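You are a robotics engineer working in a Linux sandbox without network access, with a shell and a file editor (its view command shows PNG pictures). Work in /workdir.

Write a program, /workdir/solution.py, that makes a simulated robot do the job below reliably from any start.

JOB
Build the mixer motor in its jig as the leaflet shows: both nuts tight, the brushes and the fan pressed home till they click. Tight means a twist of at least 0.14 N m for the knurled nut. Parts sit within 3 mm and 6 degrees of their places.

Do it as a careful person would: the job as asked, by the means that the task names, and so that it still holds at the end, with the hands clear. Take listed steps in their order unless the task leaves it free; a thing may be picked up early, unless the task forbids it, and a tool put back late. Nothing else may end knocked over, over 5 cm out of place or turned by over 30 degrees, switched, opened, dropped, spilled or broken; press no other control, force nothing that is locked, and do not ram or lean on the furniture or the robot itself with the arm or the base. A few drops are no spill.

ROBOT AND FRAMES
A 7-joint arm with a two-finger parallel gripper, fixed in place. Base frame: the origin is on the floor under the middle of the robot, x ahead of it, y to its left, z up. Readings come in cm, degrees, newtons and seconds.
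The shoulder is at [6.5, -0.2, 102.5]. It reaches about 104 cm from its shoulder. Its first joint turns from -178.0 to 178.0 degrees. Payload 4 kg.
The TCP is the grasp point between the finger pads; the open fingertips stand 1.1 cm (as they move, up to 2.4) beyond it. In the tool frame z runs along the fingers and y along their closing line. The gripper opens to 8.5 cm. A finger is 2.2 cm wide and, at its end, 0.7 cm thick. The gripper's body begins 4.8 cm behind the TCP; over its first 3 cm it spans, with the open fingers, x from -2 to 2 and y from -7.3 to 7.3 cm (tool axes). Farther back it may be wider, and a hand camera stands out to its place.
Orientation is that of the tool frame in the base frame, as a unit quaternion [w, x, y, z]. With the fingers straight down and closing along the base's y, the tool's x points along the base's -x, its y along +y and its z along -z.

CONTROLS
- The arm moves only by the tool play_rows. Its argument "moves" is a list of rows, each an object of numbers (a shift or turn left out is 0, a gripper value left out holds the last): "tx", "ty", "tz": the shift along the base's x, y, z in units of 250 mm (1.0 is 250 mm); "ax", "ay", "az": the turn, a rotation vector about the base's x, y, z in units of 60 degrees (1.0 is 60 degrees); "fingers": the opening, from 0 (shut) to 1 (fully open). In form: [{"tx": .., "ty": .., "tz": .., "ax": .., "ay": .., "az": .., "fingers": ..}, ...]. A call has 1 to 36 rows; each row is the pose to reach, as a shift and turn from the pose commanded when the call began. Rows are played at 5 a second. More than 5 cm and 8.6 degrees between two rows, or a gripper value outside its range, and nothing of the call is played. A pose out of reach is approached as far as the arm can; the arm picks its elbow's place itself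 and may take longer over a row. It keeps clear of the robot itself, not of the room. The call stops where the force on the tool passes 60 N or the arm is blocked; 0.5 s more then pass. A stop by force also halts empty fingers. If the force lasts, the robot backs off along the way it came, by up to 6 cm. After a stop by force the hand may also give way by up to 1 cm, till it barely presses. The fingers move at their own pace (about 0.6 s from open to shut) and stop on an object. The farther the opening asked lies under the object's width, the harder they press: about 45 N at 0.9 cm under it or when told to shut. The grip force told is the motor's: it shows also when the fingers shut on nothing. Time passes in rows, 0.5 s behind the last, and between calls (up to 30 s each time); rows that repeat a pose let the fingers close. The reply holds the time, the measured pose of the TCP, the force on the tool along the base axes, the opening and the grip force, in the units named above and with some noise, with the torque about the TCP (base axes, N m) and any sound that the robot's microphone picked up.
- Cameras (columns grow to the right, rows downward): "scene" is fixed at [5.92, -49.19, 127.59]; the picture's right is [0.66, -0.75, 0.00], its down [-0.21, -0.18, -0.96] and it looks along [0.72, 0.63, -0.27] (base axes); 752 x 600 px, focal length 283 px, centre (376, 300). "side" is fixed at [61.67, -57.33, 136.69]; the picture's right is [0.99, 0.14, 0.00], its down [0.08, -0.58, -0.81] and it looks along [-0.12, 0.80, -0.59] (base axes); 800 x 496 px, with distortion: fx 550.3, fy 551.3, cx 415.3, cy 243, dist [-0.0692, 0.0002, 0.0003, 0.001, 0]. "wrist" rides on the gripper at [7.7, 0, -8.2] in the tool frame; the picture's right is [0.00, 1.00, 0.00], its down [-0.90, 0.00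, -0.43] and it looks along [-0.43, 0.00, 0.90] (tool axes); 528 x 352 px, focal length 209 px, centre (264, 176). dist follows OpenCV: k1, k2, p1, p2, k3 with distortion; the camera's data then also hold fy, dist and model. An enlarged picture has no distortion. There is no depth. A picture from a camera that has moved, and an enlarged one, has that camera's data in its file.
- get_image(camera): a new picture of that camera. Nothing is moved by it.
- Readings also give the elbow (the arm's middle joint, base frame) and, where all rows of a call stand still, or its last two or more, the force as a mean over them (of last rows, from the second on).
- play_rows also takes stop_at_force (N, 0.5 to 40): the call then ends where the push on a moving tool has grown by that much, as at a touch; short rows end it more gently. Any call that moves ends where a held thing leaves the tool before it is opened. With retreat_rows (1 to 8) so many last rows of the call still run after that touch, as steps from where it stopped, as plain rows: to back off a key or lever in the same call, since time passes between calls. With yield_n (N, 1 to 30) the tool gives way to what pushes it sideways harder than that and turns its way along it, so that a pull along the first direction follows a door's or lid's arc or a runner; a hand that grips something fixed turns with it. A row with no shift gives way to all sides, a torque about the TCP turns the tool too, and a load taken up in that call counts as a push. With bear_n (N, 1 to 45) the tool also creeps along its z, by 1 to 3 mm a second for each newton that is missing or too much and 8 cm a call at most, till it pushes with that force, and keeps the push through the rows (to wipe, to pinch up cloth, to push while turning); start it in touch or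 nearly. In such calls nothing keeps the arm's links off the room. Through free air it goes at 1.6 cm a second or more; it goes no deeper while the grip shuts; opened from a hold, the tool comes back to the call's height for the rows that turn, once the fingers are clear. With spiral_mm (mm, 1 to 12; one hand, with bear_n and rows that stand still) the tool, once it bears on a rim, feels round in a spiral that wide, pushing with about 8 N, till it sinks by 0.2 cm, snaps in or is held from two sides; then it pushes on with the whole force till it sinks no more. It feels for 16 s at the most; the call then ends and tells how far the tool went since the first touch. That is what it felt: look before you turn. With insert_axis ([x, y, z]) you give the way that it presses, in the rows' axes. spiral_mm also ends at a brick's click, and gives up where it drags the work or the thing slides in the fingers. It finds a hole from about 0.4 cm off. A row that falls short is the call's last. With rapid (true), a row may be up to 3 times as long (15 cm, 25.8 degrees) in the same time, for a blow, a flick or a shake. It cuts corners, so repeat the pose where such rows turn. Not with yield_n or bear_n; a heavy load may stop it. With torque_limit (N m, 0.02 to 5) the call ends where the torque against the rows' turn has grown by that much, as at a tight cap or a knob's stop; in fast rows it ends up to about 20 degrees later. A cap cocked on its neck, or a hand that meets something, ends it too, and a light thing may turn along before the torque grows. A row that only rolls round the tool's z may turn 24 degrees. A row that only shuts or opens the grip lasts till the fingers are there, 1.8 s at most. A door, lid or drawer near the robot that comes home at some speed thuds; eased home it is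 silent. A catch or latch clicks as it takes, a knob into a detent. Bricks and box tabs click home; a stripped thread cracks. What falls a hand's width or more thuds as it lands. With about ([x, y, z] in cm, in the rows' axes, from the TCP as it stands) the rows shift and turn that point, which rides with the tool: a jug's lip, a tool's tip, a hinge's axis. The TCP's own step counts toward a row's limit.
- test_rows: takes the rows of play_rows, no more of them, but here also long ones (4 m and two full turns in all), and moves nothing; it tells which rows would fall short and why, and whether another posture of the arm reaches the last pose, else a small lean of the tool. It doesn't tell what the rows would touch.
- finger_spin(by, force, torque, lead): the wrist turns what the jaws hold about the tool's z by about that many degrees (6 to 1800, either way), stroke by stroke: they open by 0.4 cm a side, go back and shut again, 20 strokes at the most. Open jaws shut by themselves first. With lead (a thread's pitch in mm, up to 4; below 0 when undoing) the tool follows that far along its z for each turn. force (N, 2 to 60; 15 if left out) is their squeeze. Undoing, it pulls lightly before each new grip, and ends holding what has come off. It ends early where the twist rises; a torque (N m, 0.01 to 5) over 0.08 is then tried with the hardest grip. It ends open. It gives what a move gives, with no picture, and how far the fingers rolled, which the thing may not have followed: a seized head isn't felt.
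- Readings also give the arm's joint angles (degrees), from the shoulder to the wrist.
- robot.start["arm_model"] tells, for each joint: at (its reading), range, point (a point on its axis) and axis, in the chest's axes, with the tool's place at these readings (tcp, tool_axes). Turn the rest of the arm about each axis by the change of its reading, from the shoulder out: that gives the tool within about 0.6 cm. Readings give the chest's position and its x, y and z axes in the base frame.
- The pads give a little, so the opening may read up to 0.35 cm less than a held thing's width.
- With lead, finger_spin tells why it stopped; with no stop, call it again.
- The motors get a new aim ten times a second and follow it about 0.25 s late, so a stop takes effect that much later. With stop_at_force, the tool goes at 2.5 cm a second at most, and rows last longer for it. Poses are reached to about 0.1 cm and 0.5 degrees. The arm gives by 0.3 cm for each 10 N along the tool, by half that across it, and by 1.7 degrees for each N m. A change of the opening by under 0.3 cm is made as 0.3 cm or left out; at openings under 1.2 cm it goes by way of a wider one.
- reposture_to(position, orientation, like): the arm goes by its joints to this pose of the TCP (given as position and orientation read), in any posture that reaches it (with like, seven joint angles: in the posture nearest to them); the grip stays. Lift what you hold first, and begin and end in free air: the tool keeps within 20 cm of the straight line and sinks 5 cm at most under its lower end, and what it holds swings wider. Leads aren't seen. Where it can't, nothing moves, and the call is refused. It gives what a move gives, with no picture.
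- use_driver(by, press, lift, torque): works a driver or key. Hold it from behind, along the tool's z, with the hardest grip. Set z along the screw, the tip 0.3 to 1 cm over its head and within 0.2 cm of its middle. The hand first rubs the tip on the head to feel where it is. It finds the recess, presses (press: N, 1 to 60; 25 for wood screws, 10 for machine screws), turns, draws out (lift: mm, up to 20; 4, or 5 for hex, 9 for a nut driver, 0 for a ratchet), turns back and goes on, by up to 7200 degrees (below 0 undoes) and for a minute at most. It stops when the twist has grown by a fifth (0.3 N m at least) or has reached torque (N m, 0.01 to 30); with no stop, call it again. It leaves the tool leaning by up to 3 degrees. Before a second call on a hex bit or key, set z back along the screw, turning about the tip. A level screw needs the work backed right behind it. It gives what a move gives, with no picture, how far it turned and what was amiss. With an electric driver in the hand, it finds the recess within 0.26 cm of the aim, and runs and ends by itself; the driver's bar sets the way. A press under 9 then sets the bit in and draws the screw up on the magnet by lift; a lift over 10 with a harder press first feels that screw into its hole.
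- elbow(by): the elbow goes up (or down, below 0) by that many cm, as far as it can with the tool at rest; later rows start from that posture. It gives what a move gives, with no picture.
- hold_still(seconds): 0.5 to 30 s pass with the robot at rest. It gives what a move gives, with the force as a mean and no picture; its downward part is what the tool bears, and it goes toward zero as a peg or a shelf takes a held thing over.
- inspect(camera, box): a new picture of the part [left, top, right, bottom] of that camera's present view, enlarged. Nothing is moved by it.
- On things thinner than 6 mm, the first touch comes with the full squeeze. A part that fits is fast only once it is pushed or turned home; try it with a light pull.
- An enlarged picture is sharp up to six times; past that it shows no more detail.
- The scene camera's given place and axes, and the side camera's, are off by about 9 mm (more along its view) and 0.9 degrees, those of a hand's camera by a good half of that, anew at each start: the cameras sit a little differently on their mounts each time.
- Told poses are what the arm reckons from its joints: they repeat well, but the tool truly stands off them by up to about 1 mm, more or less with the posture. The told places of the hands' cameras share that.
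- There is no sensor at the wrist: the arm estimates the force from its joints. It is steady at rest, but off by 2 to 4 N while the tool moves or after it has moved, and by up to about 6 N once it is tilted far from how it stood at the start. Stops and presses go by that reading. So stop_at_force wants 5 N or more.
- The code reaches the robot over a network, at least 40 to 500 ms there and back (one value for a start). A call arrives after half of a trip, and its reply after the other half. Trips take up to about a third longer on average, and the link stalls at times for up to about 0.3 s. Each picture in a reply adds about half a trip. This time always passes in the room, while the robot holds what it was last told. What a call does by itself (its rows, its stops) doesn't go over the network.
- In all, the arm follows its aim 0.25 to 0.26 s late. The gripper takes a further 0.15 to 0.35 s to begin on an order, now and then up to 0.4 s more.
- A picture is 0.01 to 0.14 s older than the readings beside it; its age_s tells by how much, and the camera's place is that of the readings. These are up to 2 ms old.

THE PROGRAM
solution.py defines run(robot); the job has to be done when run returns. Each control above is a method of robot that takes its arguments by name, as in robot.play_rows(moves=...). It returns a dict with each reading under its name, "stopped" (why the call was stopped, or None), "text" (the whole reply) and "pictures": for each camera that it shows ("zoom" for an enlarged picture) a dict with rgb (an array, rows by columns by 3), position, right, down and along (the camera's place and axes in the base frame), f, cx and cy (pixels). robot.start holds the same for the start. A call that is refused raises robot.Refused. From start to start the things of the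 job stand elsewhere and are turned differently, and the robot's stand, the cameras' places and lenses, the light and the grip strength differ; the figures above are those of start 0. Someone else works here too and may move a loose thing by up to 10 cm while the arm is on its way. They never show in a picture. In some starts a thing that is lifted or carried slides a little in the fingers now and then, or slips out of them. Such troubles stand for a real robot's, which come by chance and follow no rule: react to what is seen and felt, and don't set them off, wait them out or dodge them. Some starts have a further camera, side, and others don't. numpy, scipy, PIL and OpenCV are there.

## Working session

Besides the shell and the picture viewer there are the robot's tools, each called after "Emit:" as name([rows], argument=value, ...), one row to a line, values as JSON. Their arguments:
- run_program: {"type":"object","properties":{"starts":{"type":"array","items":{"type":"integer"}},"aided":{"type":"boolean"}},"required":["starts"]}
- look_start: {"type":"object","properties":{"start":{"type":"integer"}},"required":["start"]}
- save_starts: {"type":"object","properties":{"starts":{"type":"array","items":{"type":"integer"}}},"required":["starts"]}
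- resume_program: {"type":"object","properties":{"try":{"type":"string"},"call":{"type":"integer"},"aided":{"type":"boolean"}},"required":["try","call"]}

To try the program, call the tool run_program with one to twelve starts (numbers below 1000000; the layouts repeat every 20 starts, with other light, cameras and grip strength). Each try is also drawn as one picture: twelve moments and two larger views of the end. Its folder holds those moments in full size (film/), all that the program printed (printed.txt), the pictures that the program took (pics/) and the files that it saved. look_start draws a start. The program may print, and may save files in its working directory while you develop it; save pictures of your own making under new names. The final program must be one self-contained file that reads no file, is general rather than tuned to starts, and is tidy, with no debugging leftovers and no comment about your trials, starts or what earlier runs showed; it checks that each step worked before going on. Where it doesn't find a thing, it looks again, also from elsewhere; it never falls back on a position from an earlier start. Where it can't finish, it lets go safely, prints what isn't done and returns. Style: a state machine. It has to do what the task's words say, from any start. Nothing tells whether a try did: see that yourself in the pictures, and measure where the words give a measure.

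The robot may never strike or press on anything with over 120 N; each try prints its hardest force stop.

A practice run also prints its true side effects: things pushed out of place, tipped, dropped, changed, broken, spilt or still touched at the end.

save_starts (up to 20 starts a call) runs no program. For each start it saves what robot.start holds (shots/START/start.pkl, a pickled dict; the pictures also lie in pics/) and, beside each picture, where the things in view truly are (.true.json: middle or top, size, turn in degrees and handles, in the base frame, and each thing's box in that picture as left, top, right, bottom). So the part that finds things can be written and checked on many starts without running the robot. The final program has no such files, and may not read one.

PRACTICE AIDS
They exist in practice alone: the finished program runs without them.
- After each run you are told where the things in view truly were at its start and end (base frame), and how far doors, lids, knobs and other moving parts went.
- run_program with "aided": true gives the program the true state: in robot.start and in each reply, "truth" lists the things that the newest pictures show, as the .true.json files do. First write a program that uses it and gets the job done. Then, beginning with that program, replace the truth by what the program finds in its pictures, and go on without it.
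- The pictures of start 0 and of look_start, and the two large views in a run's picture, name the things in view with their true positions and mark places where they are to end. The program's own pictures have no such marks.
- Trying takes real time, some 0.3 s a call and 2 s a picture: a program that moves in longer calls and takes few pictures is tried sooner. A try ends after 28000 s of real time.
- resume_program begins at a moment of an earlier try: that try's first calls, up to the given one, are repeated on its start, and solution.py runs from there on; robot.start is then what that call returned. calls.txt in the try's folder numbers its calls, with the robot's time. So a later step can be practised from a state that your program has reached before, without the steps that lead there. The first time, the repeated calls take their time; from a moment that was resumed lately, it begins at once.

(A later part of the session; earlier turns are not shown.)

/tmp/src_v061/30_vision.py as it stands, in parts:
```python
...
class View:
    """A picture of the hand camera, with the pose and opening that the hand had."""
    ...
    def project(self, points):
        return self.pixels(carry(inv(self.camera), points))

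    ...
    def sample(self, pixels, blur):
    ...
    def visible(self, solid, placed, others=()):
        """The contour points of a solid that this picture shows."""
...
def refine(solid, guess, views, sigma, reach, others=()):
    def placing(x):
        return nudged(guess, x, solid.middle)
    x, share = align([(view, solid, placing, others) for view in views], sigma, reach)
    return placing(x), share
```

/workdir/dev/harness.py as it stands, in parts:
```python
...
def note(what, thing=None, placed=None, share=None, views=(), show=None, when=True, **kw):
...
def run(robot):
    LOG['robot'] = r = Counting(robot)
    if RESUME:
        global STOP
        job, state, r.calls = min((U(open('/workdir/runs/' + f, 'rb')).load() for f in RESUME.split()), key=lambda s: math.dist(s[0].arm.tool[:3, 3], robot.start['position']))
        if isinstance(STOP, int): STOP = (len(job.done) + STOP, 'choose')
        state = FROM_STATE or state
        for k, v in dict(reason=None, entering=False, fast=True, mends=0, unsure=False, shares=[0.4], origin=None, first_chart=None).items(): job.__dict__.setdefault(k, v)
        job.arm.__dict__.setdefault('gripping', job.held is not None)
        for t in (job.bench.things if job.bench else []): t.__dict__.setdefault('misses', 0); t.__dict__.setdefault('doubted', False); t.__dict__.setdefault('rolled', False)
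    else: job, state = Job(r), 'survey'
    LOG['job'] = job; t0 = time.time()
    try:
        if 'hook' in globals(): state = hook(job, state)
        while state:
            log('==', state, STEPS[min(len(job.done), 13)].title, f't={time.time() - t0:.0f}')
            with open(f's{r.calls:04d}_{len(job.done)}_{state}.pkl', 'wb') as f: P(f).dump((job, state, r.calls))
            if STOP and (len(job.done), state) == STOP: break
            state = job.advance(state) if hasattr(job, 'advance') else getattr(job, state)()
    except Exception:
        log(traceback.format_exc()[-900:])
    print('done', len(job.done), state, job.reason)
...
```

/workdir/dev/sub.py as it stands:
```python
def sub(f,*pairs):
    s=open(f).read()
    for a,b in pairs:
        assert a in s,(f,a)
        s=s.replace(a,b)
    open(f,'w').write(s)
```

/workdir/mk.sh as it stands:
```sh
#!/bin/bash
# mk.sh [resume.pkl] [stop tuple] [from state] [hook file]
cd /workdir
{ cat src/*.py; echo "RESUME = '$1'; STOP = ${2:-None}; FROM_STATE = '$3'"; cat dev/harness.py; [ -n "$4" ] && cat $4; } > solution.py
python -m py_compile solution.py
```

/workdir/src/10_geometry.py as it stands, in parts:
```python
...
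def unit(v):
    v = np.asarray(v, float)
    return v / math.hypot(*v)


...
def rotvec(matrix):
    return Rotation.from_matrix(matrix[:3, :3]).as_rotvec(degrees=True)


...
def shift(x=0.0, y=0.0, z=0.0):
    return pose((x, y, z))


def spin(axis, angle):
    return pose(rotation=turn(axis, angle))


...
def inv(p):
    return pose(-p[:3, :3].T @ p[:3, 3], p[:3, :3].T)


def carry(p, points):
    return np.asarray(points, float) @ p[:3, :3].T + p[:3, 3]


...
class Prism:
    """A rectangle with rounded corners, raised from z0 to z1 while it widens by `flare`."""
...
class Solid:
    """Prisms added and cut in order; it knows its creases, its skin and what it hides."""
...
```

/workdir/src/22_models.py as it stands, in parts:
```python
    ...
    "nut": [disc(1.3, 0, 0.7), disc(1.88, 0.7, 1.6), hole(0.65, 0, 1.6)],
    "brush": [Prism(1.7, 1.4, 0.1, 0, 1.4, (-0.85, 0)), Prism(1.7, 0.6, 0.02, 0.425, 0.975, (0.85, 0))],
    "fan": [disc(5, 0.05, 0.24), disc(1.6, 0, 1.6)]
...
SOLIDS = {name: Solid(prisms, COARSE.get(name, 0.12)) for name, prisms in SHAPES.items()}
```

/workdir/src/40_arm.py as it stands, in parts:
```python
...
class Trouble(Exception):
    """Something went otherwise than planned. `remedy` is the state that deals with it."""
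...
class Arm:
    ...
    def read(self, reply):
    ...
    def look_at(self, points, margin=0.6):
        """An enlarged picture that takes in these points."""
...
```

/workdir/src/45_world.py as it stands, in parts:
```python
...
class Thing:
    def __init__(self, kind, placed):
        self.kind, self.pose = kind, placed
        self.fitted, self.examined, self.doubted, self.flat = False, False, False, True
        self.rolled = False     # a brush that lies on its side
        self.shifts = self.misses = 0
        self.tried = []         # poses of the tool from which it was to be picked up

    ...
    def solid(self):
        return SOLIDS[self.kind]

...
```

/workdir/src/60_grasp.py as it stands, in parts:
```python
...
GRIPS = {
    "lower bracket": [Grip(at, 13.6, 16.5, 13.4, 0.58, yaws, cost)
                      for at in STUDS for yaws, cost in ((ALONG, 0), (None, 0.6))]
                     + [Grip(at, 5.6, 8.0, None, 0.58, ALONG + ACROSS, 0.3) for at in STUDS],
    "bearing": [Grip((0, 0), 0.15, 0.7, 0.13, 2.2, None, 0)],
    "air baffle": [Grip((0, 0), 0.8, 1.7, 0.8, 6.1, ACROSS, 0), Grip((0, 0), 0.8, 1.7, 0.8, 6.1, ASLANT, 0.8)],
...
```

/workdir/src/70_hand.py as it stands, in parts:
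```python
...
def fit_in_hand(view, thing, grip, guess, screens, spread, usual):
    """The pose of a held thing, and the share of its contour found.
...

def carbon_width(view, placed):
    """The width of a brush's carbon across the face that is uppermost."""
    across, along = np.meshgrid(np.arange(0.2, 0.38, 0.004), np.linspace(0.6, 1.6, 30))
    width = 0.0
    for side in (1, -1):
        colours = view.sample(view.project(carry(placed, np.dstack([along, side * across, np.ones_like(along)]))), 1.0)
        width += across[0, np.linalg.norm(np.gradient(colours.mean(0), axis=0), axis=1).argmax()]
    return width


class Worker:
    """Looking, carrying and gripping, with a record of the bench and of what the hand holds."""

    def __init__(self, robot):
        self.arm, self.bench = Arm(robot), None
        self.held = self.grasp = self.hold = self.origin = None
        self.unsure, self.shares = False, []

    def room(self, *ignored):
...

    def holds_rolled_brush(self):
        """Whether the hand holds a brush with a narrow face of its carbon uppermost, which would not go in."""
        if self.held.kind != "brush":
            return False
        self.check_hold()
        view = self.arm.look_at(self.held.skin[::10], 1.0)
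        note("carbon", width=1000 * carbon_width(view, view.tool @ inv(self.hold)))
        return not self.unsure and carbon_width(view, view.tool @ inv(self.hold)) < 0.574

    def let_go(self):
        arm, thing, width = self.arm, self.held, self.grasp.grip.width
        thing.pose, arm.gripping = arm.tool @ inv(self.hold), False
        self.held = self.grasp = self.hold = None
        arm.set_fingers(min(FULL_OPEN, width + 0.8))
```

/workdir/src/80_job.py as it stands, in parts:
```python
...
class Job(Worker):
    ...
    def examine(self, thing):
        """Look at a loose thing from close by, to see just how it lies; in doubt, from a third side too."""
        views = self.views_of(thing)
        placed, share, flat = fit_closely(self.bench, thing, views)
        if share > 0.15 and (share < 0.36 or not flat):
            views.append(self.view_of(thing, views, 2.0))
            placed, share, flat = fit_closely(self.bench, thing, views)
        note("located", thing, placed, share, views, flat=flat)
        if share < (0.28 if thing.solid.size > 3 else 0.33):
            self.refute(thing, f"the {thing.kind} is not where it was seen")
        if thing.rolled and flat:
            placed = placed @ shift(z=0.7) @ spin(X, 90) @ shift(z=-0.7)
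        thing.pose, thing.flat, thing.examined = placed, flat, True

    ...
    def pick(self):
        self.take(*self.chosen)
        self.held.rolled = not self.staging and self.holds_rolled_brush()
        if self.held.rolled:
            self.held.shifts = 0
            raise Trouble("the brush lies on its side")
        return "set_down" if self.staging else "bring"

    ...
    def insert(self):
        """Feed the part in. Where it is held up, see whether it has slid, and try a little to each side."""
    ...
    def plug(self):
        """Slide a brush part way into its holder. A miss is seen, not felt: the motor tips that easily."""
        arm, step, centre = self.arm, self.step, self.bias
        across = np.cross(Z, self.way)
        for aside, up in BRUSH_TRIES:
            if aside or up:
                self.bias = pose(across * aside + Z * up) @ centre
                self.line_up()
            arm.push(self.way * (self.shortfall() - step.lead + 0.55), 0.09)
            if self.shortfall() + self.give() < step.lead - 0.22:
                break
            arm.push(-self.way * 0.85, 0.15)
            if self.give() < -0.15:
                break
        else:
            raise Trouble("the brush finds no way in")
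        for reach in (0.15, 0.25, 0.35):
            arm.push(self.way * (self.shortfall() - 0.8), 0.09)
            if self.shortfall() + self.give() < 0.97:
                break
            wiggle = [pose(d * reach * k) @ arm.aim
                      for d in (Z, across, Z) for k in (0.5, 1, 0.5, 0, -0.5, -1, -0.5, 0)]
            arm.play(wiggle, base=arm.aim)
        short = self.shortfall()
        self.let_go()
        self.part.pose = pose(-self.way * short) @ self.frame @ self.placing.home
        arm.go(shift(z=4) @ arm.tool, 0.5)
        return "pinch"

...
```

```bash
cd /workdir && python - <<'E'
import sys; sys.path.insert(0,'dev')
from sub import sub
s=open('src/70_hand.py').read()
a=s.index('def carbon_width'); b=s.index('class Worker')
s=s[:a]+'''def carbon_width(view, placed):
    """The width of a brush's carbon across the face that is uppermost: the mean of that by tint and by brightness."""
    across, along = np.meshgrid(np.arange(0.1, 0.5, 0.004), np.linspace(0.7, 1.55, 30))
    edges = []
    for side in (1, -1):
        points = carry(placed, np.dstack([along, side * across, np.ones_like(along)]))
        colours = view.sample(view.project(points), 1.0).mean(0)
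        carbon, ground = colours[:10].mean(0), colours[-20:].mean(0)
        for contrast in (ground - unit(carbon) * (ground @ unit(carbon)), (ground - carbon) * (0, 0, 1)):
            edges.append(across[0, (colours - (carbon + ground) / 2) @ contrast < 0].max(initial=0.1) + 0.004)
    return 2 * np.mean(edges)


'''+s[b:]
a=s.index('    def holds_rolled_brush'); b=s.index('    def let_go')
s=s[:a]+'''    def check_carbon(self):
        """See that the brush in the hand has a wide face of its carbon uppermost: on its side it does not go in."""
        brush, view = self.held, self.arm.look_at(carry(self.arm.tool @ inv(self.hold), self.held.solid.skin), 1.0)
        width = carbon_width(view, view.tool @ inv(self.hold))
        note("carbon", width=1000 * width)
        brush.rolled, brush.carbon = width < min(0.574, brush.carbon + 0.018), width
        if brush.rolled:
            raise Trouble("the brush lies on its side")

'''+s[b:]
open('src/70_hand.py','w').write(s)
sub('src/45_world.py',("        self.rolled = False     # a brush that lies on its side\n","        self.rolled, self.carbon = False, math.inf      # of a brush: if it lies on its side, and its carbon's width\n"))
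sub('src/80_job.py',("""        self.held.rolled = not self.staging and self.holds_rolled_brush()
        if self.held.rolled:
            self.held.shifts = 0
            raise Trouble("the brush lies on its side")
""","""        self.held.rolled = False
        if self.held.kind == "brush" and not self.staging:
            self.check_carbon()
"""),("""            placed = placed @ shift(z=0.7) @ spin(X, 90) @ shift(z=-0.7)
""","""            placed, thing.shifts = placed @ shift(z=0.7) @ spin(X, 90) @ shift(z=-0.7), 1
"""),("""            raise Trouble("the brush finds no way in")
""","""            self.part.rolled = self.part.carbon < 0.586
            raise Trouble("the brush finds no way in")
"""))
sub('dev/harness.py',("t.__dict__.setdefault('rolled', False)","t.__dict__.setdefault('rolled', False); t.__dict__.setdefault('carbon', math.inf)"))
E
./lg 071 344 836 1030 "push" 170 | grep -v "^\[[0-9]*\] ==" | head -90;  ./lg 071 341 160 200 "xxx" 220
```

```text
[836] located brush share 0.39 at [59.91 26.23 72.73] moved [0.03 -0.08 -0.24] rot [0.22 0.11 -0.12] flat=True
[836] grasp kind=brush staging=False pitch=0 hold=[-1.35 0. 2.69] polar=[24.78 59.38 74.72 0. -0. 65.12]
[838] pre-grasp brush share 0.59 at [59.91 26.26 72.73] moved [-0. 0.04 -0.] rot [-0. 0.01 0.24] 
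[840] closed width=1.40 want=1.40 force=[0.7 0.6 1.9] err=[-0.05 0.06 0.08]
[841] in hand brush share 0.65 at [59.85 26.17 72.76] moved [-0.06 -0.09 0.04] rot [-0.12 0.04 -0.01] by=0.06 slid=[-0.05 0. -0.] turn=[-0.03 0.03 -0.13]
[843] hand fit shares=[0.58 0.61 0.74]
[843] in hand brush share 0.58 at [59.85 26.2 76.77] moved [-0.01 -0.01 4.04] rot [0.22 0.03 -0.24] by=0.02 slid=[-0.01 0.01 -0.] turn=[-0.06 0.37 0.1]
[844] carbon width=592.00
[845] hand fit shares=[0.55 0.6 0.73]
[845] in hand brush share 0.73 at [59.9 25.97 76.26] moved [0.1 -0.22 -0.42] rot [-5.95 0.09 0.99] by=0.71 slid=[-0. 0.08 0.38] turn=[0.02 -5.79 -1.13]
[846] in hand brush share 0.74 at [59.9 25.97 76.25] moved [0.1 -0.22 -0.43] rot [-6.08 0.05 0.96] by=0.01 slid=[0.01 -0. -0.] turn=[-0.04 -0.12 0.03]
[846] SLID kind=brush by=0.71 unsure=False
[846] placing cost=1.67 drop=0.80 polar=[55.5 50.83 88.47 1.02 5.7 169.08]
[848] in hand brush share 0.74 at [36.84 44.02 86.1] moved [-23.02 18.04 9.91] rot [2.92 7.62 134.02] by=0.05 slid=[-0.04 -0.01 -0.01] turn=[-0.03 0.96 0.02]
[849] anchor x=[0.04 -0.01 -0.02 0. -0. -0.02] share=0.61
[855] aimed gap=0.20 off=[0.03 -0.01 0.04]
[857] give shift=0.68 score=0.36
[859] give shift=0.00 score=0.44
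[862] aimed gap=0.35 off=[0.02 -0.02 -0.]
[864] give shift=0.84 score=0.34
[866] give shift=0.00 score=0.34
[872] aimed gap=0.20 off=[-0.03 -0.03 0.02]
[874] give shift=0.72 score=0.36
[876] give shift=0.04 score=0.38
[882] aimed gap=0.20 off=[-0.03 -0.01 0.08]
[884] give shift=0.76 score=0.27
[886] give shift=0.04 score=0.27
[892] aimed gap=0.20 off=[0. 0.04 -0.02]
[894] give shift=0.84 score=0.29
[896] give shift=0.00 score=0.29
[899] aimed gap=0.35 off=[-0.03 -0.06 0.02]
[901] give shift=0.72 score=0.35
[903] give shift=0.04 score=0.30
[906] aimed gap=0.35 off=[0.02 -0.01 -0.01]
[908] give shift=0.64 score=0.34
[910] give shift=0.04 score=0.38
[913] aimed gap=0.35 off=[-0.03 -0.03 -0.01]
[915] give shift=0.76 score=0.24
[917] give shift=0.00 score=0.25
[920] aimed gap=0.35 off=[0.01 0.02 -0.01]
[922] give shift=0.76 score=0.32
[924] give shift=0.04 score=0.25
[929] aimed gap=0.20 off=[-0.04 -0.07 0.02]
[931] give shift=0.68 score=0.28
[933] give shift=0.04 score=0.26
[936] aimed gap=0.35 off=[0.04 0.01 -0.01]
[938] give shift=0.72 score=0.37
[940] give shift=0.04 score=0.33
[943] aimed gap=0.35 off=[0.03 0.05 -0.02]
[945] give shift=0.84 score=0.24
[947] give shift=0.08 score=0.22
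[950] aimed gap=0.35 off=[0.01 0. 0.03]
[952] give shift=0.88 score=0.28
[954] give shift=0.04 score=0.26
[954] TROUBLE in plug: the brush finds no way in 
[956] in hand brush share 0.75 at [36.65 44.17 86.07] moved [-0.21 0.21 0.01] rot [0.06 -0.23 -0.08] by=0.02 slid=[-0.02 -0.01 0.01] turn=[-0.04 0.54 0.17]
[956] set down back=False at=[23.26 54.13 75.18] polar=[72.32 56.83 75.18 -0.86 -4.19 -13.23]
[958] in hand brush share 0.69 at [23.87 55.13 75.8] moved [-12.8 10.96 -10.26] rot [-0.43 -1.16 -164.91] by=0.02 slid=[0.01 -0.01 -0.02] turn=[-0.03 -0.1 -0.04]
[962] in hand brush share 0.71 at [23.87 55.19 72.8] moved [-0.01 0.03 -2.92] rot [-0.42 0.4 -0.81] by=0.03 slid=[0.03 0. -0.] turn=[-0.02 -0.55 0.15]
[969] located brush share 0.48 at [23.88 55.43 72.73] moved [-0.02 0.21 -0.06] rot [-0.05 0.29 3.29] flat=True
[969] grasp kind=brush staging=False pitch=0 hold=[-1.35 0. 2.69] polar=[72.34 56.92 74.72 -0. -0. -9.12]
[971] pre-grasp brush share 0.62 at [23.91 55.39 72.73] moved [0.03 -0.04 -0.] rot [0.01 -0.01 0.08] 
[975] closed width=1.40 want=1.40 force=[-0.2 -0.2 1.6] err=[0.01 0.04 0.01]
[976] in hand brush share 0.52 at [23.94 55.41 72.75] moved [0.03 0.03 0.02] rot [-0.07 0.08 0.09] by=0.07 slid=[0.07 -0. 0.] turn=[-0.02 -0.01 -0.13]
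[978] in hand brush share 0.58 at [23.93 55.35 76.69] moved [0.01 -0.11 3.97] rot [0.17 -0.1 -0.04] by=0.04 slid=[-0.01 0.01 0.03] turn=[-0.07 0.3 0.01]
[979] carbon width=592.00
[980] in hand brush share 0.60 at [23.92 55.33 76.65] moved [-0.03 -0. -0.03] rot [0.01 -0.03 0.14] by=0.02 slid=[-0.01 0.01 0.01] turn=[-0.06 0.14 -0.16]
[980] placing cost=1.67 drop=0.80 polar=[55.56 50.93 88.07 -0.19 0.18 169.75]
[982] in hand brush share 0.69 at [36.72 44.12 85.98] moved [12.76 -11.21 9.31] rot [0.33 0.26 162.29] by=0.11 slid=[-0.04 0.01 0.1] turn=[-0.06 1.03 -0.01]
[983] anchor x=[0. -0.05 -0.01 0. -0. -0.02] share=0.64
[989] aimed gap=0.20 off=[0.09 0.04 0.13]
[991] give shift=0.08 score=0.52
[993] give shift=0.28 score=0.54
[996] give shift=0.04 score=0.51
[1001] anchor x=[0.01 0.03 -0.05 0. 0. -0.55] share=0.56
[1001] brush stands short=0.82 sag=0.00 score=[0.55 0.39 0.29 0.21 0.15]
[1008] HEARD ['heard: snap']
[1015] anchor x=[0.02 -0.01 0.02 0.04 0.03 -0.64] share=0.49
[1015] anchor x=[-0.03 -0.05 -0.01 -0.01 0.01 -0.39] share=0.54
[1015] verified brush share 0.60 at [33.88 41.04 85.94] moved [0.04 0.01 -0.09] rot [-2.38 1.24 0.15] local=[-0.03 -3.2 12.21] tilt=2.71
[1019] located fan share 0.55 at [46.01 43.43 72.83] moved [0.03 -0.09 0.4] rot [-0. -0. -1.15] flat=True
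[1019] grasp kind=fan staging=False pitch=0 hold=[0. 0. 2.32] polar=[47.36 59.06 74.35 -0. -0. -15.]
[1021] pre-grasp fan share 0.82 at [46.02 43.45 72.82] moved [0.01 0.02 -0.] rot [0.01 0. -0.03] 
[1025] closed width=4.96 want=5.00 force=[1.6 1.4 -0.4] err=[-0.01 -0.01 -0.03]
[1026] in hand fan share 0.77 at [46.03 43.42 72.83] moved [0.02 -0.03 0.] rot [0.08 -0.02 0.01] by=0.03 slid=[-0.02 0.02 0.01] turn=[0. 0.15 -0.03]
[1028] in hand fan share 0.74 at [46.01 43.37 76.84] moved [-0.01 -0.06 4.03] rot [0.05 0.1 -0.02] by=0.05 slid=[-0.03 0. 0.04] turn=[0.02 0.02 -0.01]
[1028] placing cost=0.01 drop=0 polar=[56.58 46.46 92.37 0.04 0.23 45.62]
[1030] hand fit shares=[0.68 0.68 0.69]
[1030] in hand fan share 0.68 at [31.66 38.65 97.3] moved [-14.33 -4.76 20.49] rot [-0.19 -0.37 69.75] by=0.04 slid=[-0.02 -0. 0.04] turn=[-0. 0.04 0.08]
[160] push short=0.41 off=[0. 0.2 0.] force=[2.4 -1.4 14.8] sound=[]
[162] == seat lower bearing t=183
[167] push short=0.48 off=[-0.02 0.06 -0.] force=[-1.1 0.3 0.7] sound=[]
[168] push short=0.47 off=[0.07 -0.05 0.] force=[-1.9 -0.6 7.5] sound=[]
[169] push short=0.46 off=[0.06 -0.04 0.] force=[-2.7 -0.3 10.] sound=[]
[170] push short=0.46 off=[0.06 -0.04 0.] force=[-4.6 -2. 14.3] sound=[]
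[171] push short=0.45 off=[0.06 -0.03 0.] force=[-6.2 -2.8 19.5] sound=[]
[172] push short=0.44 off=[0.07 -0.03 0.] force=[-7. -3.8 23.1] sound=[]
[173] push short=0.42 off=[0.07 -0.03 0.] force=[-9.6 -5.2 28.6] sound=[]
[174] push short=0.26 off=[0.12 -0. 0.] force=[-10. -6.2 30.1] sound=[]
[175] push short=0.25 off=[0.12 -0. 0.] force=[-12.8 -8.1 36.1] sound=[]
[176] push short=0.25 off=[0.19 0.06 0.] force=[-14.2 -8.7 36.6] sound=[]
[177] push short=0.25 off=[0.2 -0.01 0.] force=[-16.7 -8.7 37.8] sound=[]
[178] push short=0.25 off=[0.17 -0.08 0.] force=[-18.3 -7.9 38.1] sound=[]
[179] push short=0.26 off=[0.08 -0.09 0.] force=[-18. -6.5 35.5] sound=[]
[180] STOP play_rows stopped in row 1: the force on the tool passed its limit at 60 N (the readings are from after the stop); the commanded pose is now the measured one
[181] seated aside=0 left=0.26
[185] push short=0.20 off=[0.06 0.03 0.] force=[-0.9 -0.4 2.3] sound=[]
[186] push short=0.15 off=[-0.03 -0.04 -0.] force=[-2.4 -0.6 5.1] sound=[]
[187] push short=0.14 off=[-0.02 -0.04 -0.] force=[-3. -2.6 10.9] sound=[]
[188] push short=0.11 off=[-0.03 -0.03 -0.] force=[-4. -2. 13.6] sound=[]
[189] push short=0.10 off=[-0.01 -0.03 -0.] force=[-3.6 -2.7 17.] sound=[]
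[190] push short=0.10 off=[-0.01 -0.02 -0.] force=[-4.4 -4.2 22.6] sound=[]
[191] push short=0.07 off=[-0.03 -0.02 -0.] force=[-5.2 -5.2 26.2] sound=[]
[192] push short=0.07 off=[-0.02 -0.01 -0.] force=[-6.1 -6.9 31.7] sound=[]
[193] push short=0.06 off=[-0.02 -0.01 -0.] force=[-6.7 -8.1 35.5] sound=[]
[194] push short=0.06 off=[-0.01 -0. -0.] force=[-7.2 -8.9 37.3] sound=[]
[195] seated aside=0.65 left=0.06
[199] push short=0.13 off=[0.02 -0.02 0.] force=[-0.2 -0.6 1.] sound=[]
[200] push short=0.14 off=[-0.11 0.11 -0.] force=[-0.9 -1.2 4.6] sound=[]
```

```bash
cd /workdir && cat > /tmp/t14.py <<'E'
__name__='x'
exec(open('/workdir/dev/tools.py').read())
D=pickle.load(open('/tmp/brush2.pkl','rb'))
ims=[]
for c in [D[-2],D[-4],D[9]]:
    class Ey: mount=c['mount']; doubt=c['doubt']
    v=View(c['z'],c['tool'],c['opening'],Ey)
    im=cv2.resize(np.ascontiguousarray(c['z']['rgb']),None,fx=3,fy=3,interpolation=cv2.INTER_CUBIC)
    im=(255*(im/255.)**0.7).astype(np.uint8)
    at=v.tool@inv(c['hold']); e=v.visible(SOLIDS['brush'],at,[])
    for u,w in v.project(carry(at,e[:,:3])): cv2.circle(im,(int((u+.5)*3),int((w+.5)*3)),2,(0,255,0),-1)
    ims.append(im[100:900,560:1020])
cv2.imwrite('/tmp/m1.png',np.hstack(ims)[...,::-1])
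E
python /tmp/t14.py; sed -n 120,254p src/10_geometry.py
```

```text
    def outline(self, step):
        """Points round the foot, and their outward normals."""
        core, points, normals = self.half - self.radius, [], []
        corners = np.array([(1, 1), (-1, 1), (-1, -1), (1, -1), (1, 1)]) * core
        for i in range(4):
            count = math.ceil(self.radius * math.pi / 2 / step)
            for a in (i + (np.arange(count) + 0.5) / count) * math.pi / 2:
                normals.append((math.cos(a), math.sin(a)))
                points.append(corners[i] + self.radius * np.array(normals[-1]))
            side = (math.cos((i + 1) * math.pi / 2), math.sin((i + 1) * math.pi / 2))
            count = round(np.linalg.norm(corners[i + 1] - corners[i]) / step)
            for t in (np.arange(count) + 0.5) / max(count, 1):
                normals.append(side)
                points.append(corners[i] * (1 - t) + corners[i + 1] * t + self.radius * np.array(side))
        return np.array(points) @ self.axes.T + self.at, np.array(normals) @ self.axes.T


def disc(diameter, z0, z1, at=(0, 0), top=None, cut=False):
    flare = 0.0 if top is None else (top - diameter) / 2
    return Prism(diameter, diameter, diameter / 2, z0, z1, at, flare=flare, cut=cut)


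def hole(diameter, z0, z1, at=(0, 0), top=None):
    return disc(diameter, z0, z1, at, top, cut=True)


class Solid:
    """Prisms added and cut in order; it knows its creases, its skin and what it hides."""
    CELL = 0.05

    def __init__(self, prisms, step=0.15):
        self.prisms, self.step = prisms, step
        rims = [np.c_[p + n * prism.flare * t, np.full(len(p), z)]
                for prism in prisms if not prism.cut for p, n in [prism.outline(0.1)]
                for t, z in ((0, prism.z0), (1, prism.z1))]
        self.low, self.high = np.vstack(rims).min(0), np.vstack(rims).max(0)
        self.middle = (self.low + self.high) / 2
        self.size = np.linalg.norm(self.high - self.low) / 2
        self.cell = max(self.CELL, (np.prod(self.high - self.low) / 3e6) ** (1 / 3))
        axes = [np.arange(a + self.cell / 2, b, self.cell) for a, b in zip(self.low, self.high)]
        plane = np.stack(np.meshgrid(axes[0], axes[1], [0.0], indexing="ij"), -1)[:, :, 0]
        self.grid = np.stack([self.covers(plane + Z * z, z) for z in axes[2]], -1)
        self.creases = self.find_creases()
        self.walls = [(prism, *prism.outline(min(0.05, prism.radius / 3)))
                      for prism in prisms if prism.z1 - prism.z0 > 0.25 and prism.sides]
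        self.skin = self.find_skin(max(0.3, 1.6 * step))
        self.zone = None

    def covers(self, points, level=None):
        inside = np.zeros(points.shape[:-1], bool)
        for prism in self.prisms:
            if level is None or prism.z0 <= level <= prism.z1:
                part = prism.covers(points)
                inside = inside & ~part if prism.cut else inside | part
        return inside

    def find_creases(self):
        """Rim points at which the surface folds: their places, tangents and outward directions."""
        angles = (np.arange(24) + 0.5) * math.pi / 12
        found = []
        for prism in self.prisms:
            p, n = prism.outline(self.step)
            n3 = np.c_[n, np.zeros(len(n))]
            ring = np.cos(angles)[:, None, None] * n3 + np.sin(angles)[:, None, None] * Z
            for t in prism.rims:
                points = np.c_[p + n * prism.flare * t, np.full(len(p), (prism.z0, prism.z1)[t])]
                inside = self.covers(points + 0.015 * ring)
                share = inside.mean(0)
                keep = (share > 0.1) & (share < 0.9) & (np.abs(share - 0.5) > 0.07)
                outward = (ring * ~inside[..., None]).sum(0)[keep]
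                outward /= np.linalg.norm(outward, axis=1, keepdims=True)
                found.append(np.hstack([points[keep], np.cross(Z, n3[keep]), outward]))
        found = np.vstack(found)
        twins = cKDTree(found[:, :3]).query_pairs(self.step / 4, output_type="ndarray")
        return np.delete(found, twins[:, 1], 0)

    def find_skin(self, step):
        padded = np.pad(self.grid, 1)
        core = padded.copy()
        for axis in range(3):
            core &= np.roll(padded, 1, axis) & np.roll(padded, -1, axis)
        points = (np.argwhere(padded & ~core) - 0.5) * self.cell + self.low
        points = points[np.argsort(-np.linalg.norm(points - self.middle, axis=1), kind="stable")]
        cells = np.floor(points / step).astype(int) @ np.array([1, 1 << 10, 1 << 20])
        return points[np.unique(cells, return_index=True)[1]]

    def contours(self, eye):
        """The creases and the walls' outlines, as seen from this point in the solid's frame."""
        found = [self.creases]
        for prism, p, n in self.walls:
            height = prism.z1 - prism.z0
            facing = ((eye[:2] - p) * n).sum(1) - prism.flare / height * (eye[2] - prism.z0)
            count = math.ceil(height / self.step)
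            t = ((np.arange(count) + 0.5) / count)[:, None]
            for i in np.flatnonzero(facing * np.roll(facing, 1) < 0):
                share = facing[i] / (facing[i] - facing[i - 1])
                outward = np.r_[unit(n[i] + (n[i - 1] - n[i]) * share), 0]
                run = outward * prism.flare + Z * height
                points = np.r_[p[i] + (p[i - 1] - p[i]) * share, prism.z0] + t * run
                found.append(np.hstack([points, np.tile(np.r_[unit(run), outward], (count, 1))]))
        lines = np.vstack(found[1:] + [np.zeros((0, 9))])
        bare = self.covers(lines[:, :3] - 0.03 * lines[:, 6:]) & ~self.covers(lines[:, :3] + 0.03 * lines[:, 6:])
        edges = np.vstack([self.creases, lines[bare]])
        return edges if self.zone is None else edges[self.zone(edges[:, :3])]

    def within(self, zone):
        """The same solid, showing only the contour points that pass this test."""
        part = copy.copy(self)
        part.zone = zone
        return part

    def hides(self, points, eye):
        """Which points the solid hides from the eye (all in the solid's frame)."""
        rays = eye - points
        length = np.linalg.norm(rays, axis=1)
        rays /= length[:, None]
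        enter, leave = ray_span(points, rays, self.low, self.high)
        enter, leave = np.maximum(enter, 0), np.minimum(leave, length)
        hidden, crossing = np.zeros(len(points), bool), np.flatnonzero(enter < leave)
        if len(crossing):
            t = np.arange(0, (leave - enter)[crossing].max(), 2 * self.cell, dtype=np.float32)
            first = (points + rays * enter[:, None] - self.low)[crossing] / self.cell
            cells = (first.astype(np.float32)[:, None]
                     + (rays[crossing] / self.cell).astype(np.float32)[:, None] * t[:, None]).astype(np.int32)
            cells = np.clip(cells, 0, np.array(self.grid.shape) - 1)
            solid = self.grid[cells[..., 0], cells[..., 1], cells[..., 2]]
            hidden[crossing] = (solid & (t < (leave - enter)[crossing, None])).any(1)
        return hidden


def ray_span(origins, rays, low, high):
    """Where rays enter and leave a box."""
    rays = np.where(np.abs(rays) < 1e-9, 1e-9, rays)
    a, b = (low - origins) / rays, (high - origins) / rays
    return np.minimum(a, b).max(-1), np.maximum(a, b).min(-1)
```

View /tmp/m1.png

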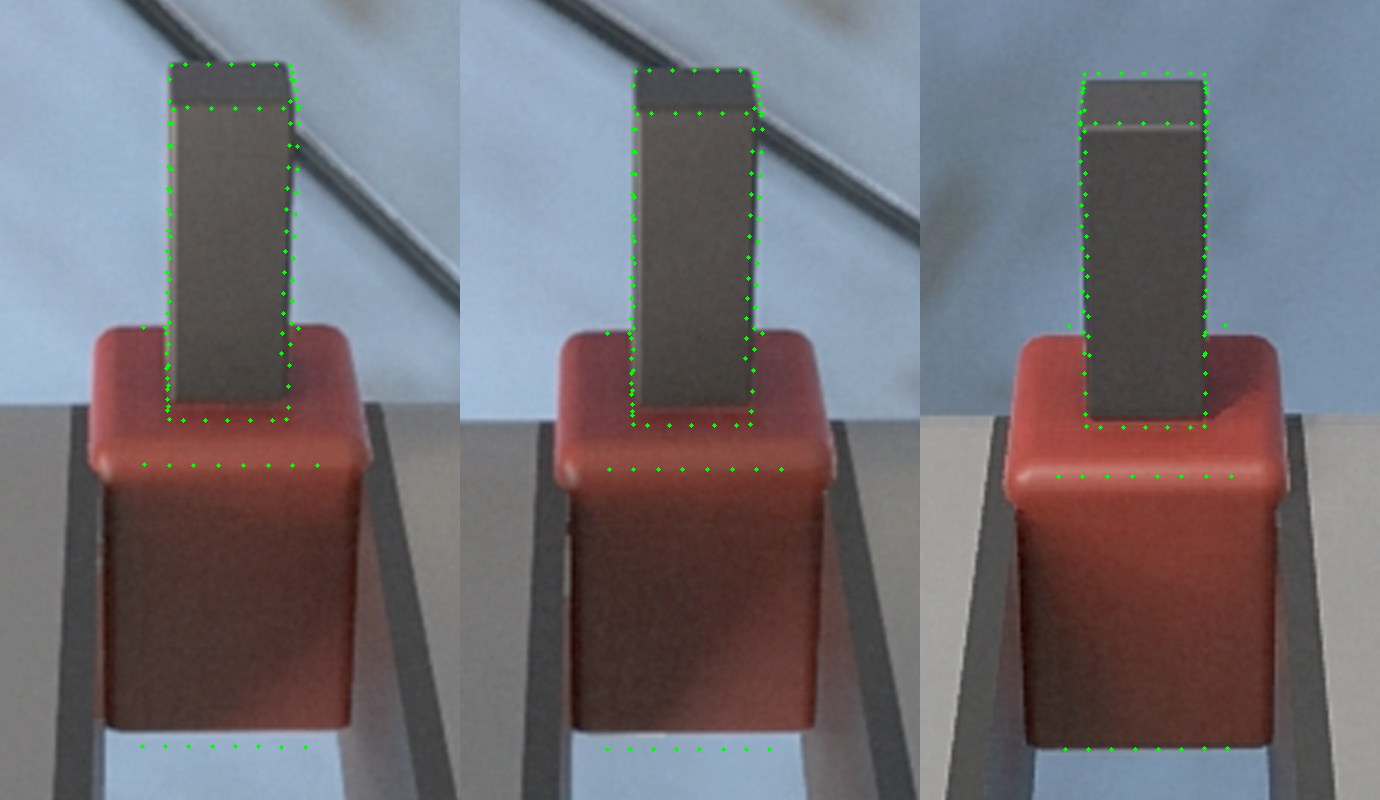

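```bash
cd /workdir && cat > /tmp/t15.py <<'E'
__name__='x'
exec(open('/workdir/dev/tools.py').read())
D=pickle.load(open('/tmp/brush2.pkl','rb'))+[c for c in pickle.load(open('/tmp/brush.pkl','rb')) if 'bring' in c['name'] and abs(c['tool'][2,3]-79)<1.5]
V=[]
for c in D:
    class Ey: mount=c['mount']; doubt=c['doubt']
    v=View(c['z'],c['tool'],c['opening'],Ey); w=carbon_width(v,v.tool@inv(c['hold0'] if 'w' in c else c['hold']))
    V.append((v,c,w))
print(np.sort([round(w*1000) for v,c,w in V]))
def test(rear,front,base,tip,w,z0,z1,sel):
    SOLIDS['brush']=Solid([Prism(front-rear,1.4,0.1,0,1.4,((front+rear)/2,0)),Prism(tip-base,w,0.02,z0,z1,((tip+base)/2,0))],0.12)
    R=[]
    for v,c,_ in sel:
        th=Thing('brush',v.tool@inv(c['hold0']))
        placed,share=fit_in_hand(v,th,GRIPS['brush'][0],th.pose,[],(0.08,0.08,0.015,0.3),0.3)
        p2,s2=fit_in_hand(v,th,GRIPS['brush'][0],placed,[],(0.03,0.03,0.3,2),0.3)
        p3,s3=refine(th.solid,p2,[v],(1,1,1,6,6,6),0.2,[])
        d=lambda p:(carry(inv(v.tool)@p,(1.7,0,.7))-carry(inv(v.tool)@placed,(1.7,0,.7)))[2]
        R.append([share,(inv(v.tool)@placed@c['hold0'])[0,3],s2,d(p2),rotvec(inv(v.tool)@p2@c['hold0'])[1],s3,d(p3),rotvec(inv(v.tool)@p3@c['hold0'])[1]])
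    print((rear,front,base,tip,w,z0,z1),np.median(R,0).round(3),np.std(R,0).round(2))
sel=[x for x in V if x[2]>0.574][::3]
test(-1.7,0,0,1.7,.6,.425,.975,sel)
test(-1.64,0,0.06,1.7,.6,.425,.975,sel)
test(-1.62,0,0.08,1.7,.6,.425,.975,sel)
test(-1.62,0,0.08,1.7,.6,.42,.98,sel)
test(-1.62,-0.02,0.08,1.7,.6,.42,.98,sel)
test(-1.6,0.0,0.1,1.7,.6,.42,.98,sel)
test(-1.6,0.02,0.1,1.7,.6,.43,.97,sel)
E
python /tmp/t15.py
```

```text
[550 550 550 554 554 554 554 554 554 554 556 556 556 558 558 558 558 558 560 560 562 562 562 586 586 586 586 586 586 588 588 588 588 590 590 590 590 590 590 590 592 592 592 592 592 592 592 592 594
 594 594 594 594 594 594 594 594 596 596 596 596 596 596 596 596 596 596 596 598 598 598 598 598 598 598 598 598 598 600 600 600 600 600 600 600 602 602 602 602 602 604 604 604 604 606 606 606 606
 608 610 610 612 612 612 614 618 618 672]
(-1.7, 0, 0, 1.7, 0.6, 0.425, 0.975) [ 0.641 -0.017  0.661  0.018  0.382  0.723  0.178  0.177] [0.05 0.02 0.05 0.03 0.68 0.03 0.17 1.48]
(-1.64, 0, 0.06, 1.7, 0.6, 0.425, 0.975) [ 0.727 -0.017  0.732  0.001  0.298  0.771  0.019 -0.018] [0.05 0.03 0.04 0.01 0.33 0.03 0.11 0.81]
(-1.62, 0, 0.08, 1.7, 0.6, 0.425, 0.975) [ 0.747 -0.018  0.747 -0.    -0.064  0.775  0.014 -0.321] [0.04 0.04 0.04 0.01 0.33 0.03 0.08 0.67]
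(-1.62, 0, 0.08, 1.7, 0.6, 0.42, 0.98) [ 0.75  -0.017  0.756  0.002 -0.083  0.776  0.024 -0.419] [0.04 0.04 0.03 0.01 0.33 0.03 0.08 0.71]
(-1.62, -0.02, 0.08, 1.7, 0.6, 0.42, 0.98) [ 0.759 -0.014  0.771 -0.003  0.041  0.779 -0.005  0.26 ] [0.04 0.04 0.03 0.01 0.39 0.03 0.1  0.75]
(-1.6, 0.0, 0.1, 1.7, 0.6, 0.42, 0.98) [ 0.751 -0.021  0.762 -0.    -0.277  0.775 -0.022 -0.328] [0.03 0.04 0.03 0.01 0.39 0.03 0.07 0.59]
(-1.6, 0.02, 0.1, 1.7, 0.6, 0.43, 0.97) [ 0.734 -0.025  0.744  0.004 -0.418  0.763 -0.004 -0.452] [0.04 0.03 0.04 0.01 0.32 0.03 0.08 0.54]
```

```bash
cd /workdir && python - <<'E'
import sys; sys.path.insert(0,'dev')
from sub import sub
sub('src/22_models.py',("[Prism(1.7, 1.4, 0.1, 0, 1.4, (-0.85, 0)), Prism(1.7, 0.6, 0.02, 0.425, 0.975, (0.85, 0))]","[Prism(1.6, 1.4, 0.1, 0, 1.4, (-0.82, 0)), Prism(1.62, 0.6, 0.02, 0.42, 0.98, (0.89, 0))]"))
E
cp -r src /tmp/src_v071; cat dev/final.py; python dev/final.py; wc -l solution.py; awk 'length>120' solution.py | head; ./mk.sh
```

```text
# build the clean solution.py
import ast,glob,sys,builtins
src=''.join(open(f).read() for f in sorted(glob.glob('/workdir/src/*.py')))
drop=set()
for n in ast.walk(ast.parse(src)):
    if isinstance(n,ast.Expr) and isinstance(n.value,ast.Call) and getattr(n.value.func,'id','')=='note': drop|=set(range(n.lineno,n.end_lineno+1))
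out=''.join(l for i,l in enumerate(src.splitlines(True),1) if i not in drop)
tree=ast.parse(out)
loads={n.id for n in ast.walk(tree) if isinstance(n,ast.Name) and isinstance(n.ctx,ast.Load)}|{n.attr for n in ast.walk(tree) if isinstance(n,ast.Attribute) and isinstance(n.ctx,ast.Load)}|{n.value for n in ast.walk(tree) if isinstance(n,ast.Constant) and isinstance(n.value,str)}
for f in ast.walk(tree):
    if isinstance(f,(ast.FunctionDef,ast.ClassDef)) and f.name not in loads and not f.name.startswith('__') and f.name!='run': print('unused def',f.name)
    if isinstance(f,ast.FunctionDef):
        L={n.id for n in ast.walk(f) if isinstance(n,ast.Name) and isinstance(n.ctx,ast.Load)}
        S={n.id for n in ast.walk(f) if isinstance(n,ast.Name) and isinstance(n.ctx,ast.Store)}|{a.arg for a in f.args.args}
        if S-L-{'_','self'}: print('unused in',f.name,S-L-{'_','self'})
    if isinstance(f,ast.Attribute) and isinstance(f.ctx,ast.Store) and f.attr not in loads: print('unused attr',f.attr)
for n in tree.body:
    for t in ast.walk(n) if isinstance(n,ast.Assign) else ():
        if isinstance(t,ast.Name) and isinstance(t.ctx,ast.Store) and t.id not in loads and t.id!='_': print('unused global',t.id)
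open(sys.argv[1] if len(sys.argv)>1 else '/workdir/solution.py','w').write(out)
print(len(out.splitlines()),'lines; longest',max(map(len,out.splitlines())),'; over 120:',sum(len(l)>120 for l in out.splitlines()))
unused in keep_to {'pixels'}
2539 lines; longest 120 ; over 120: 0
2539 solution.py
```

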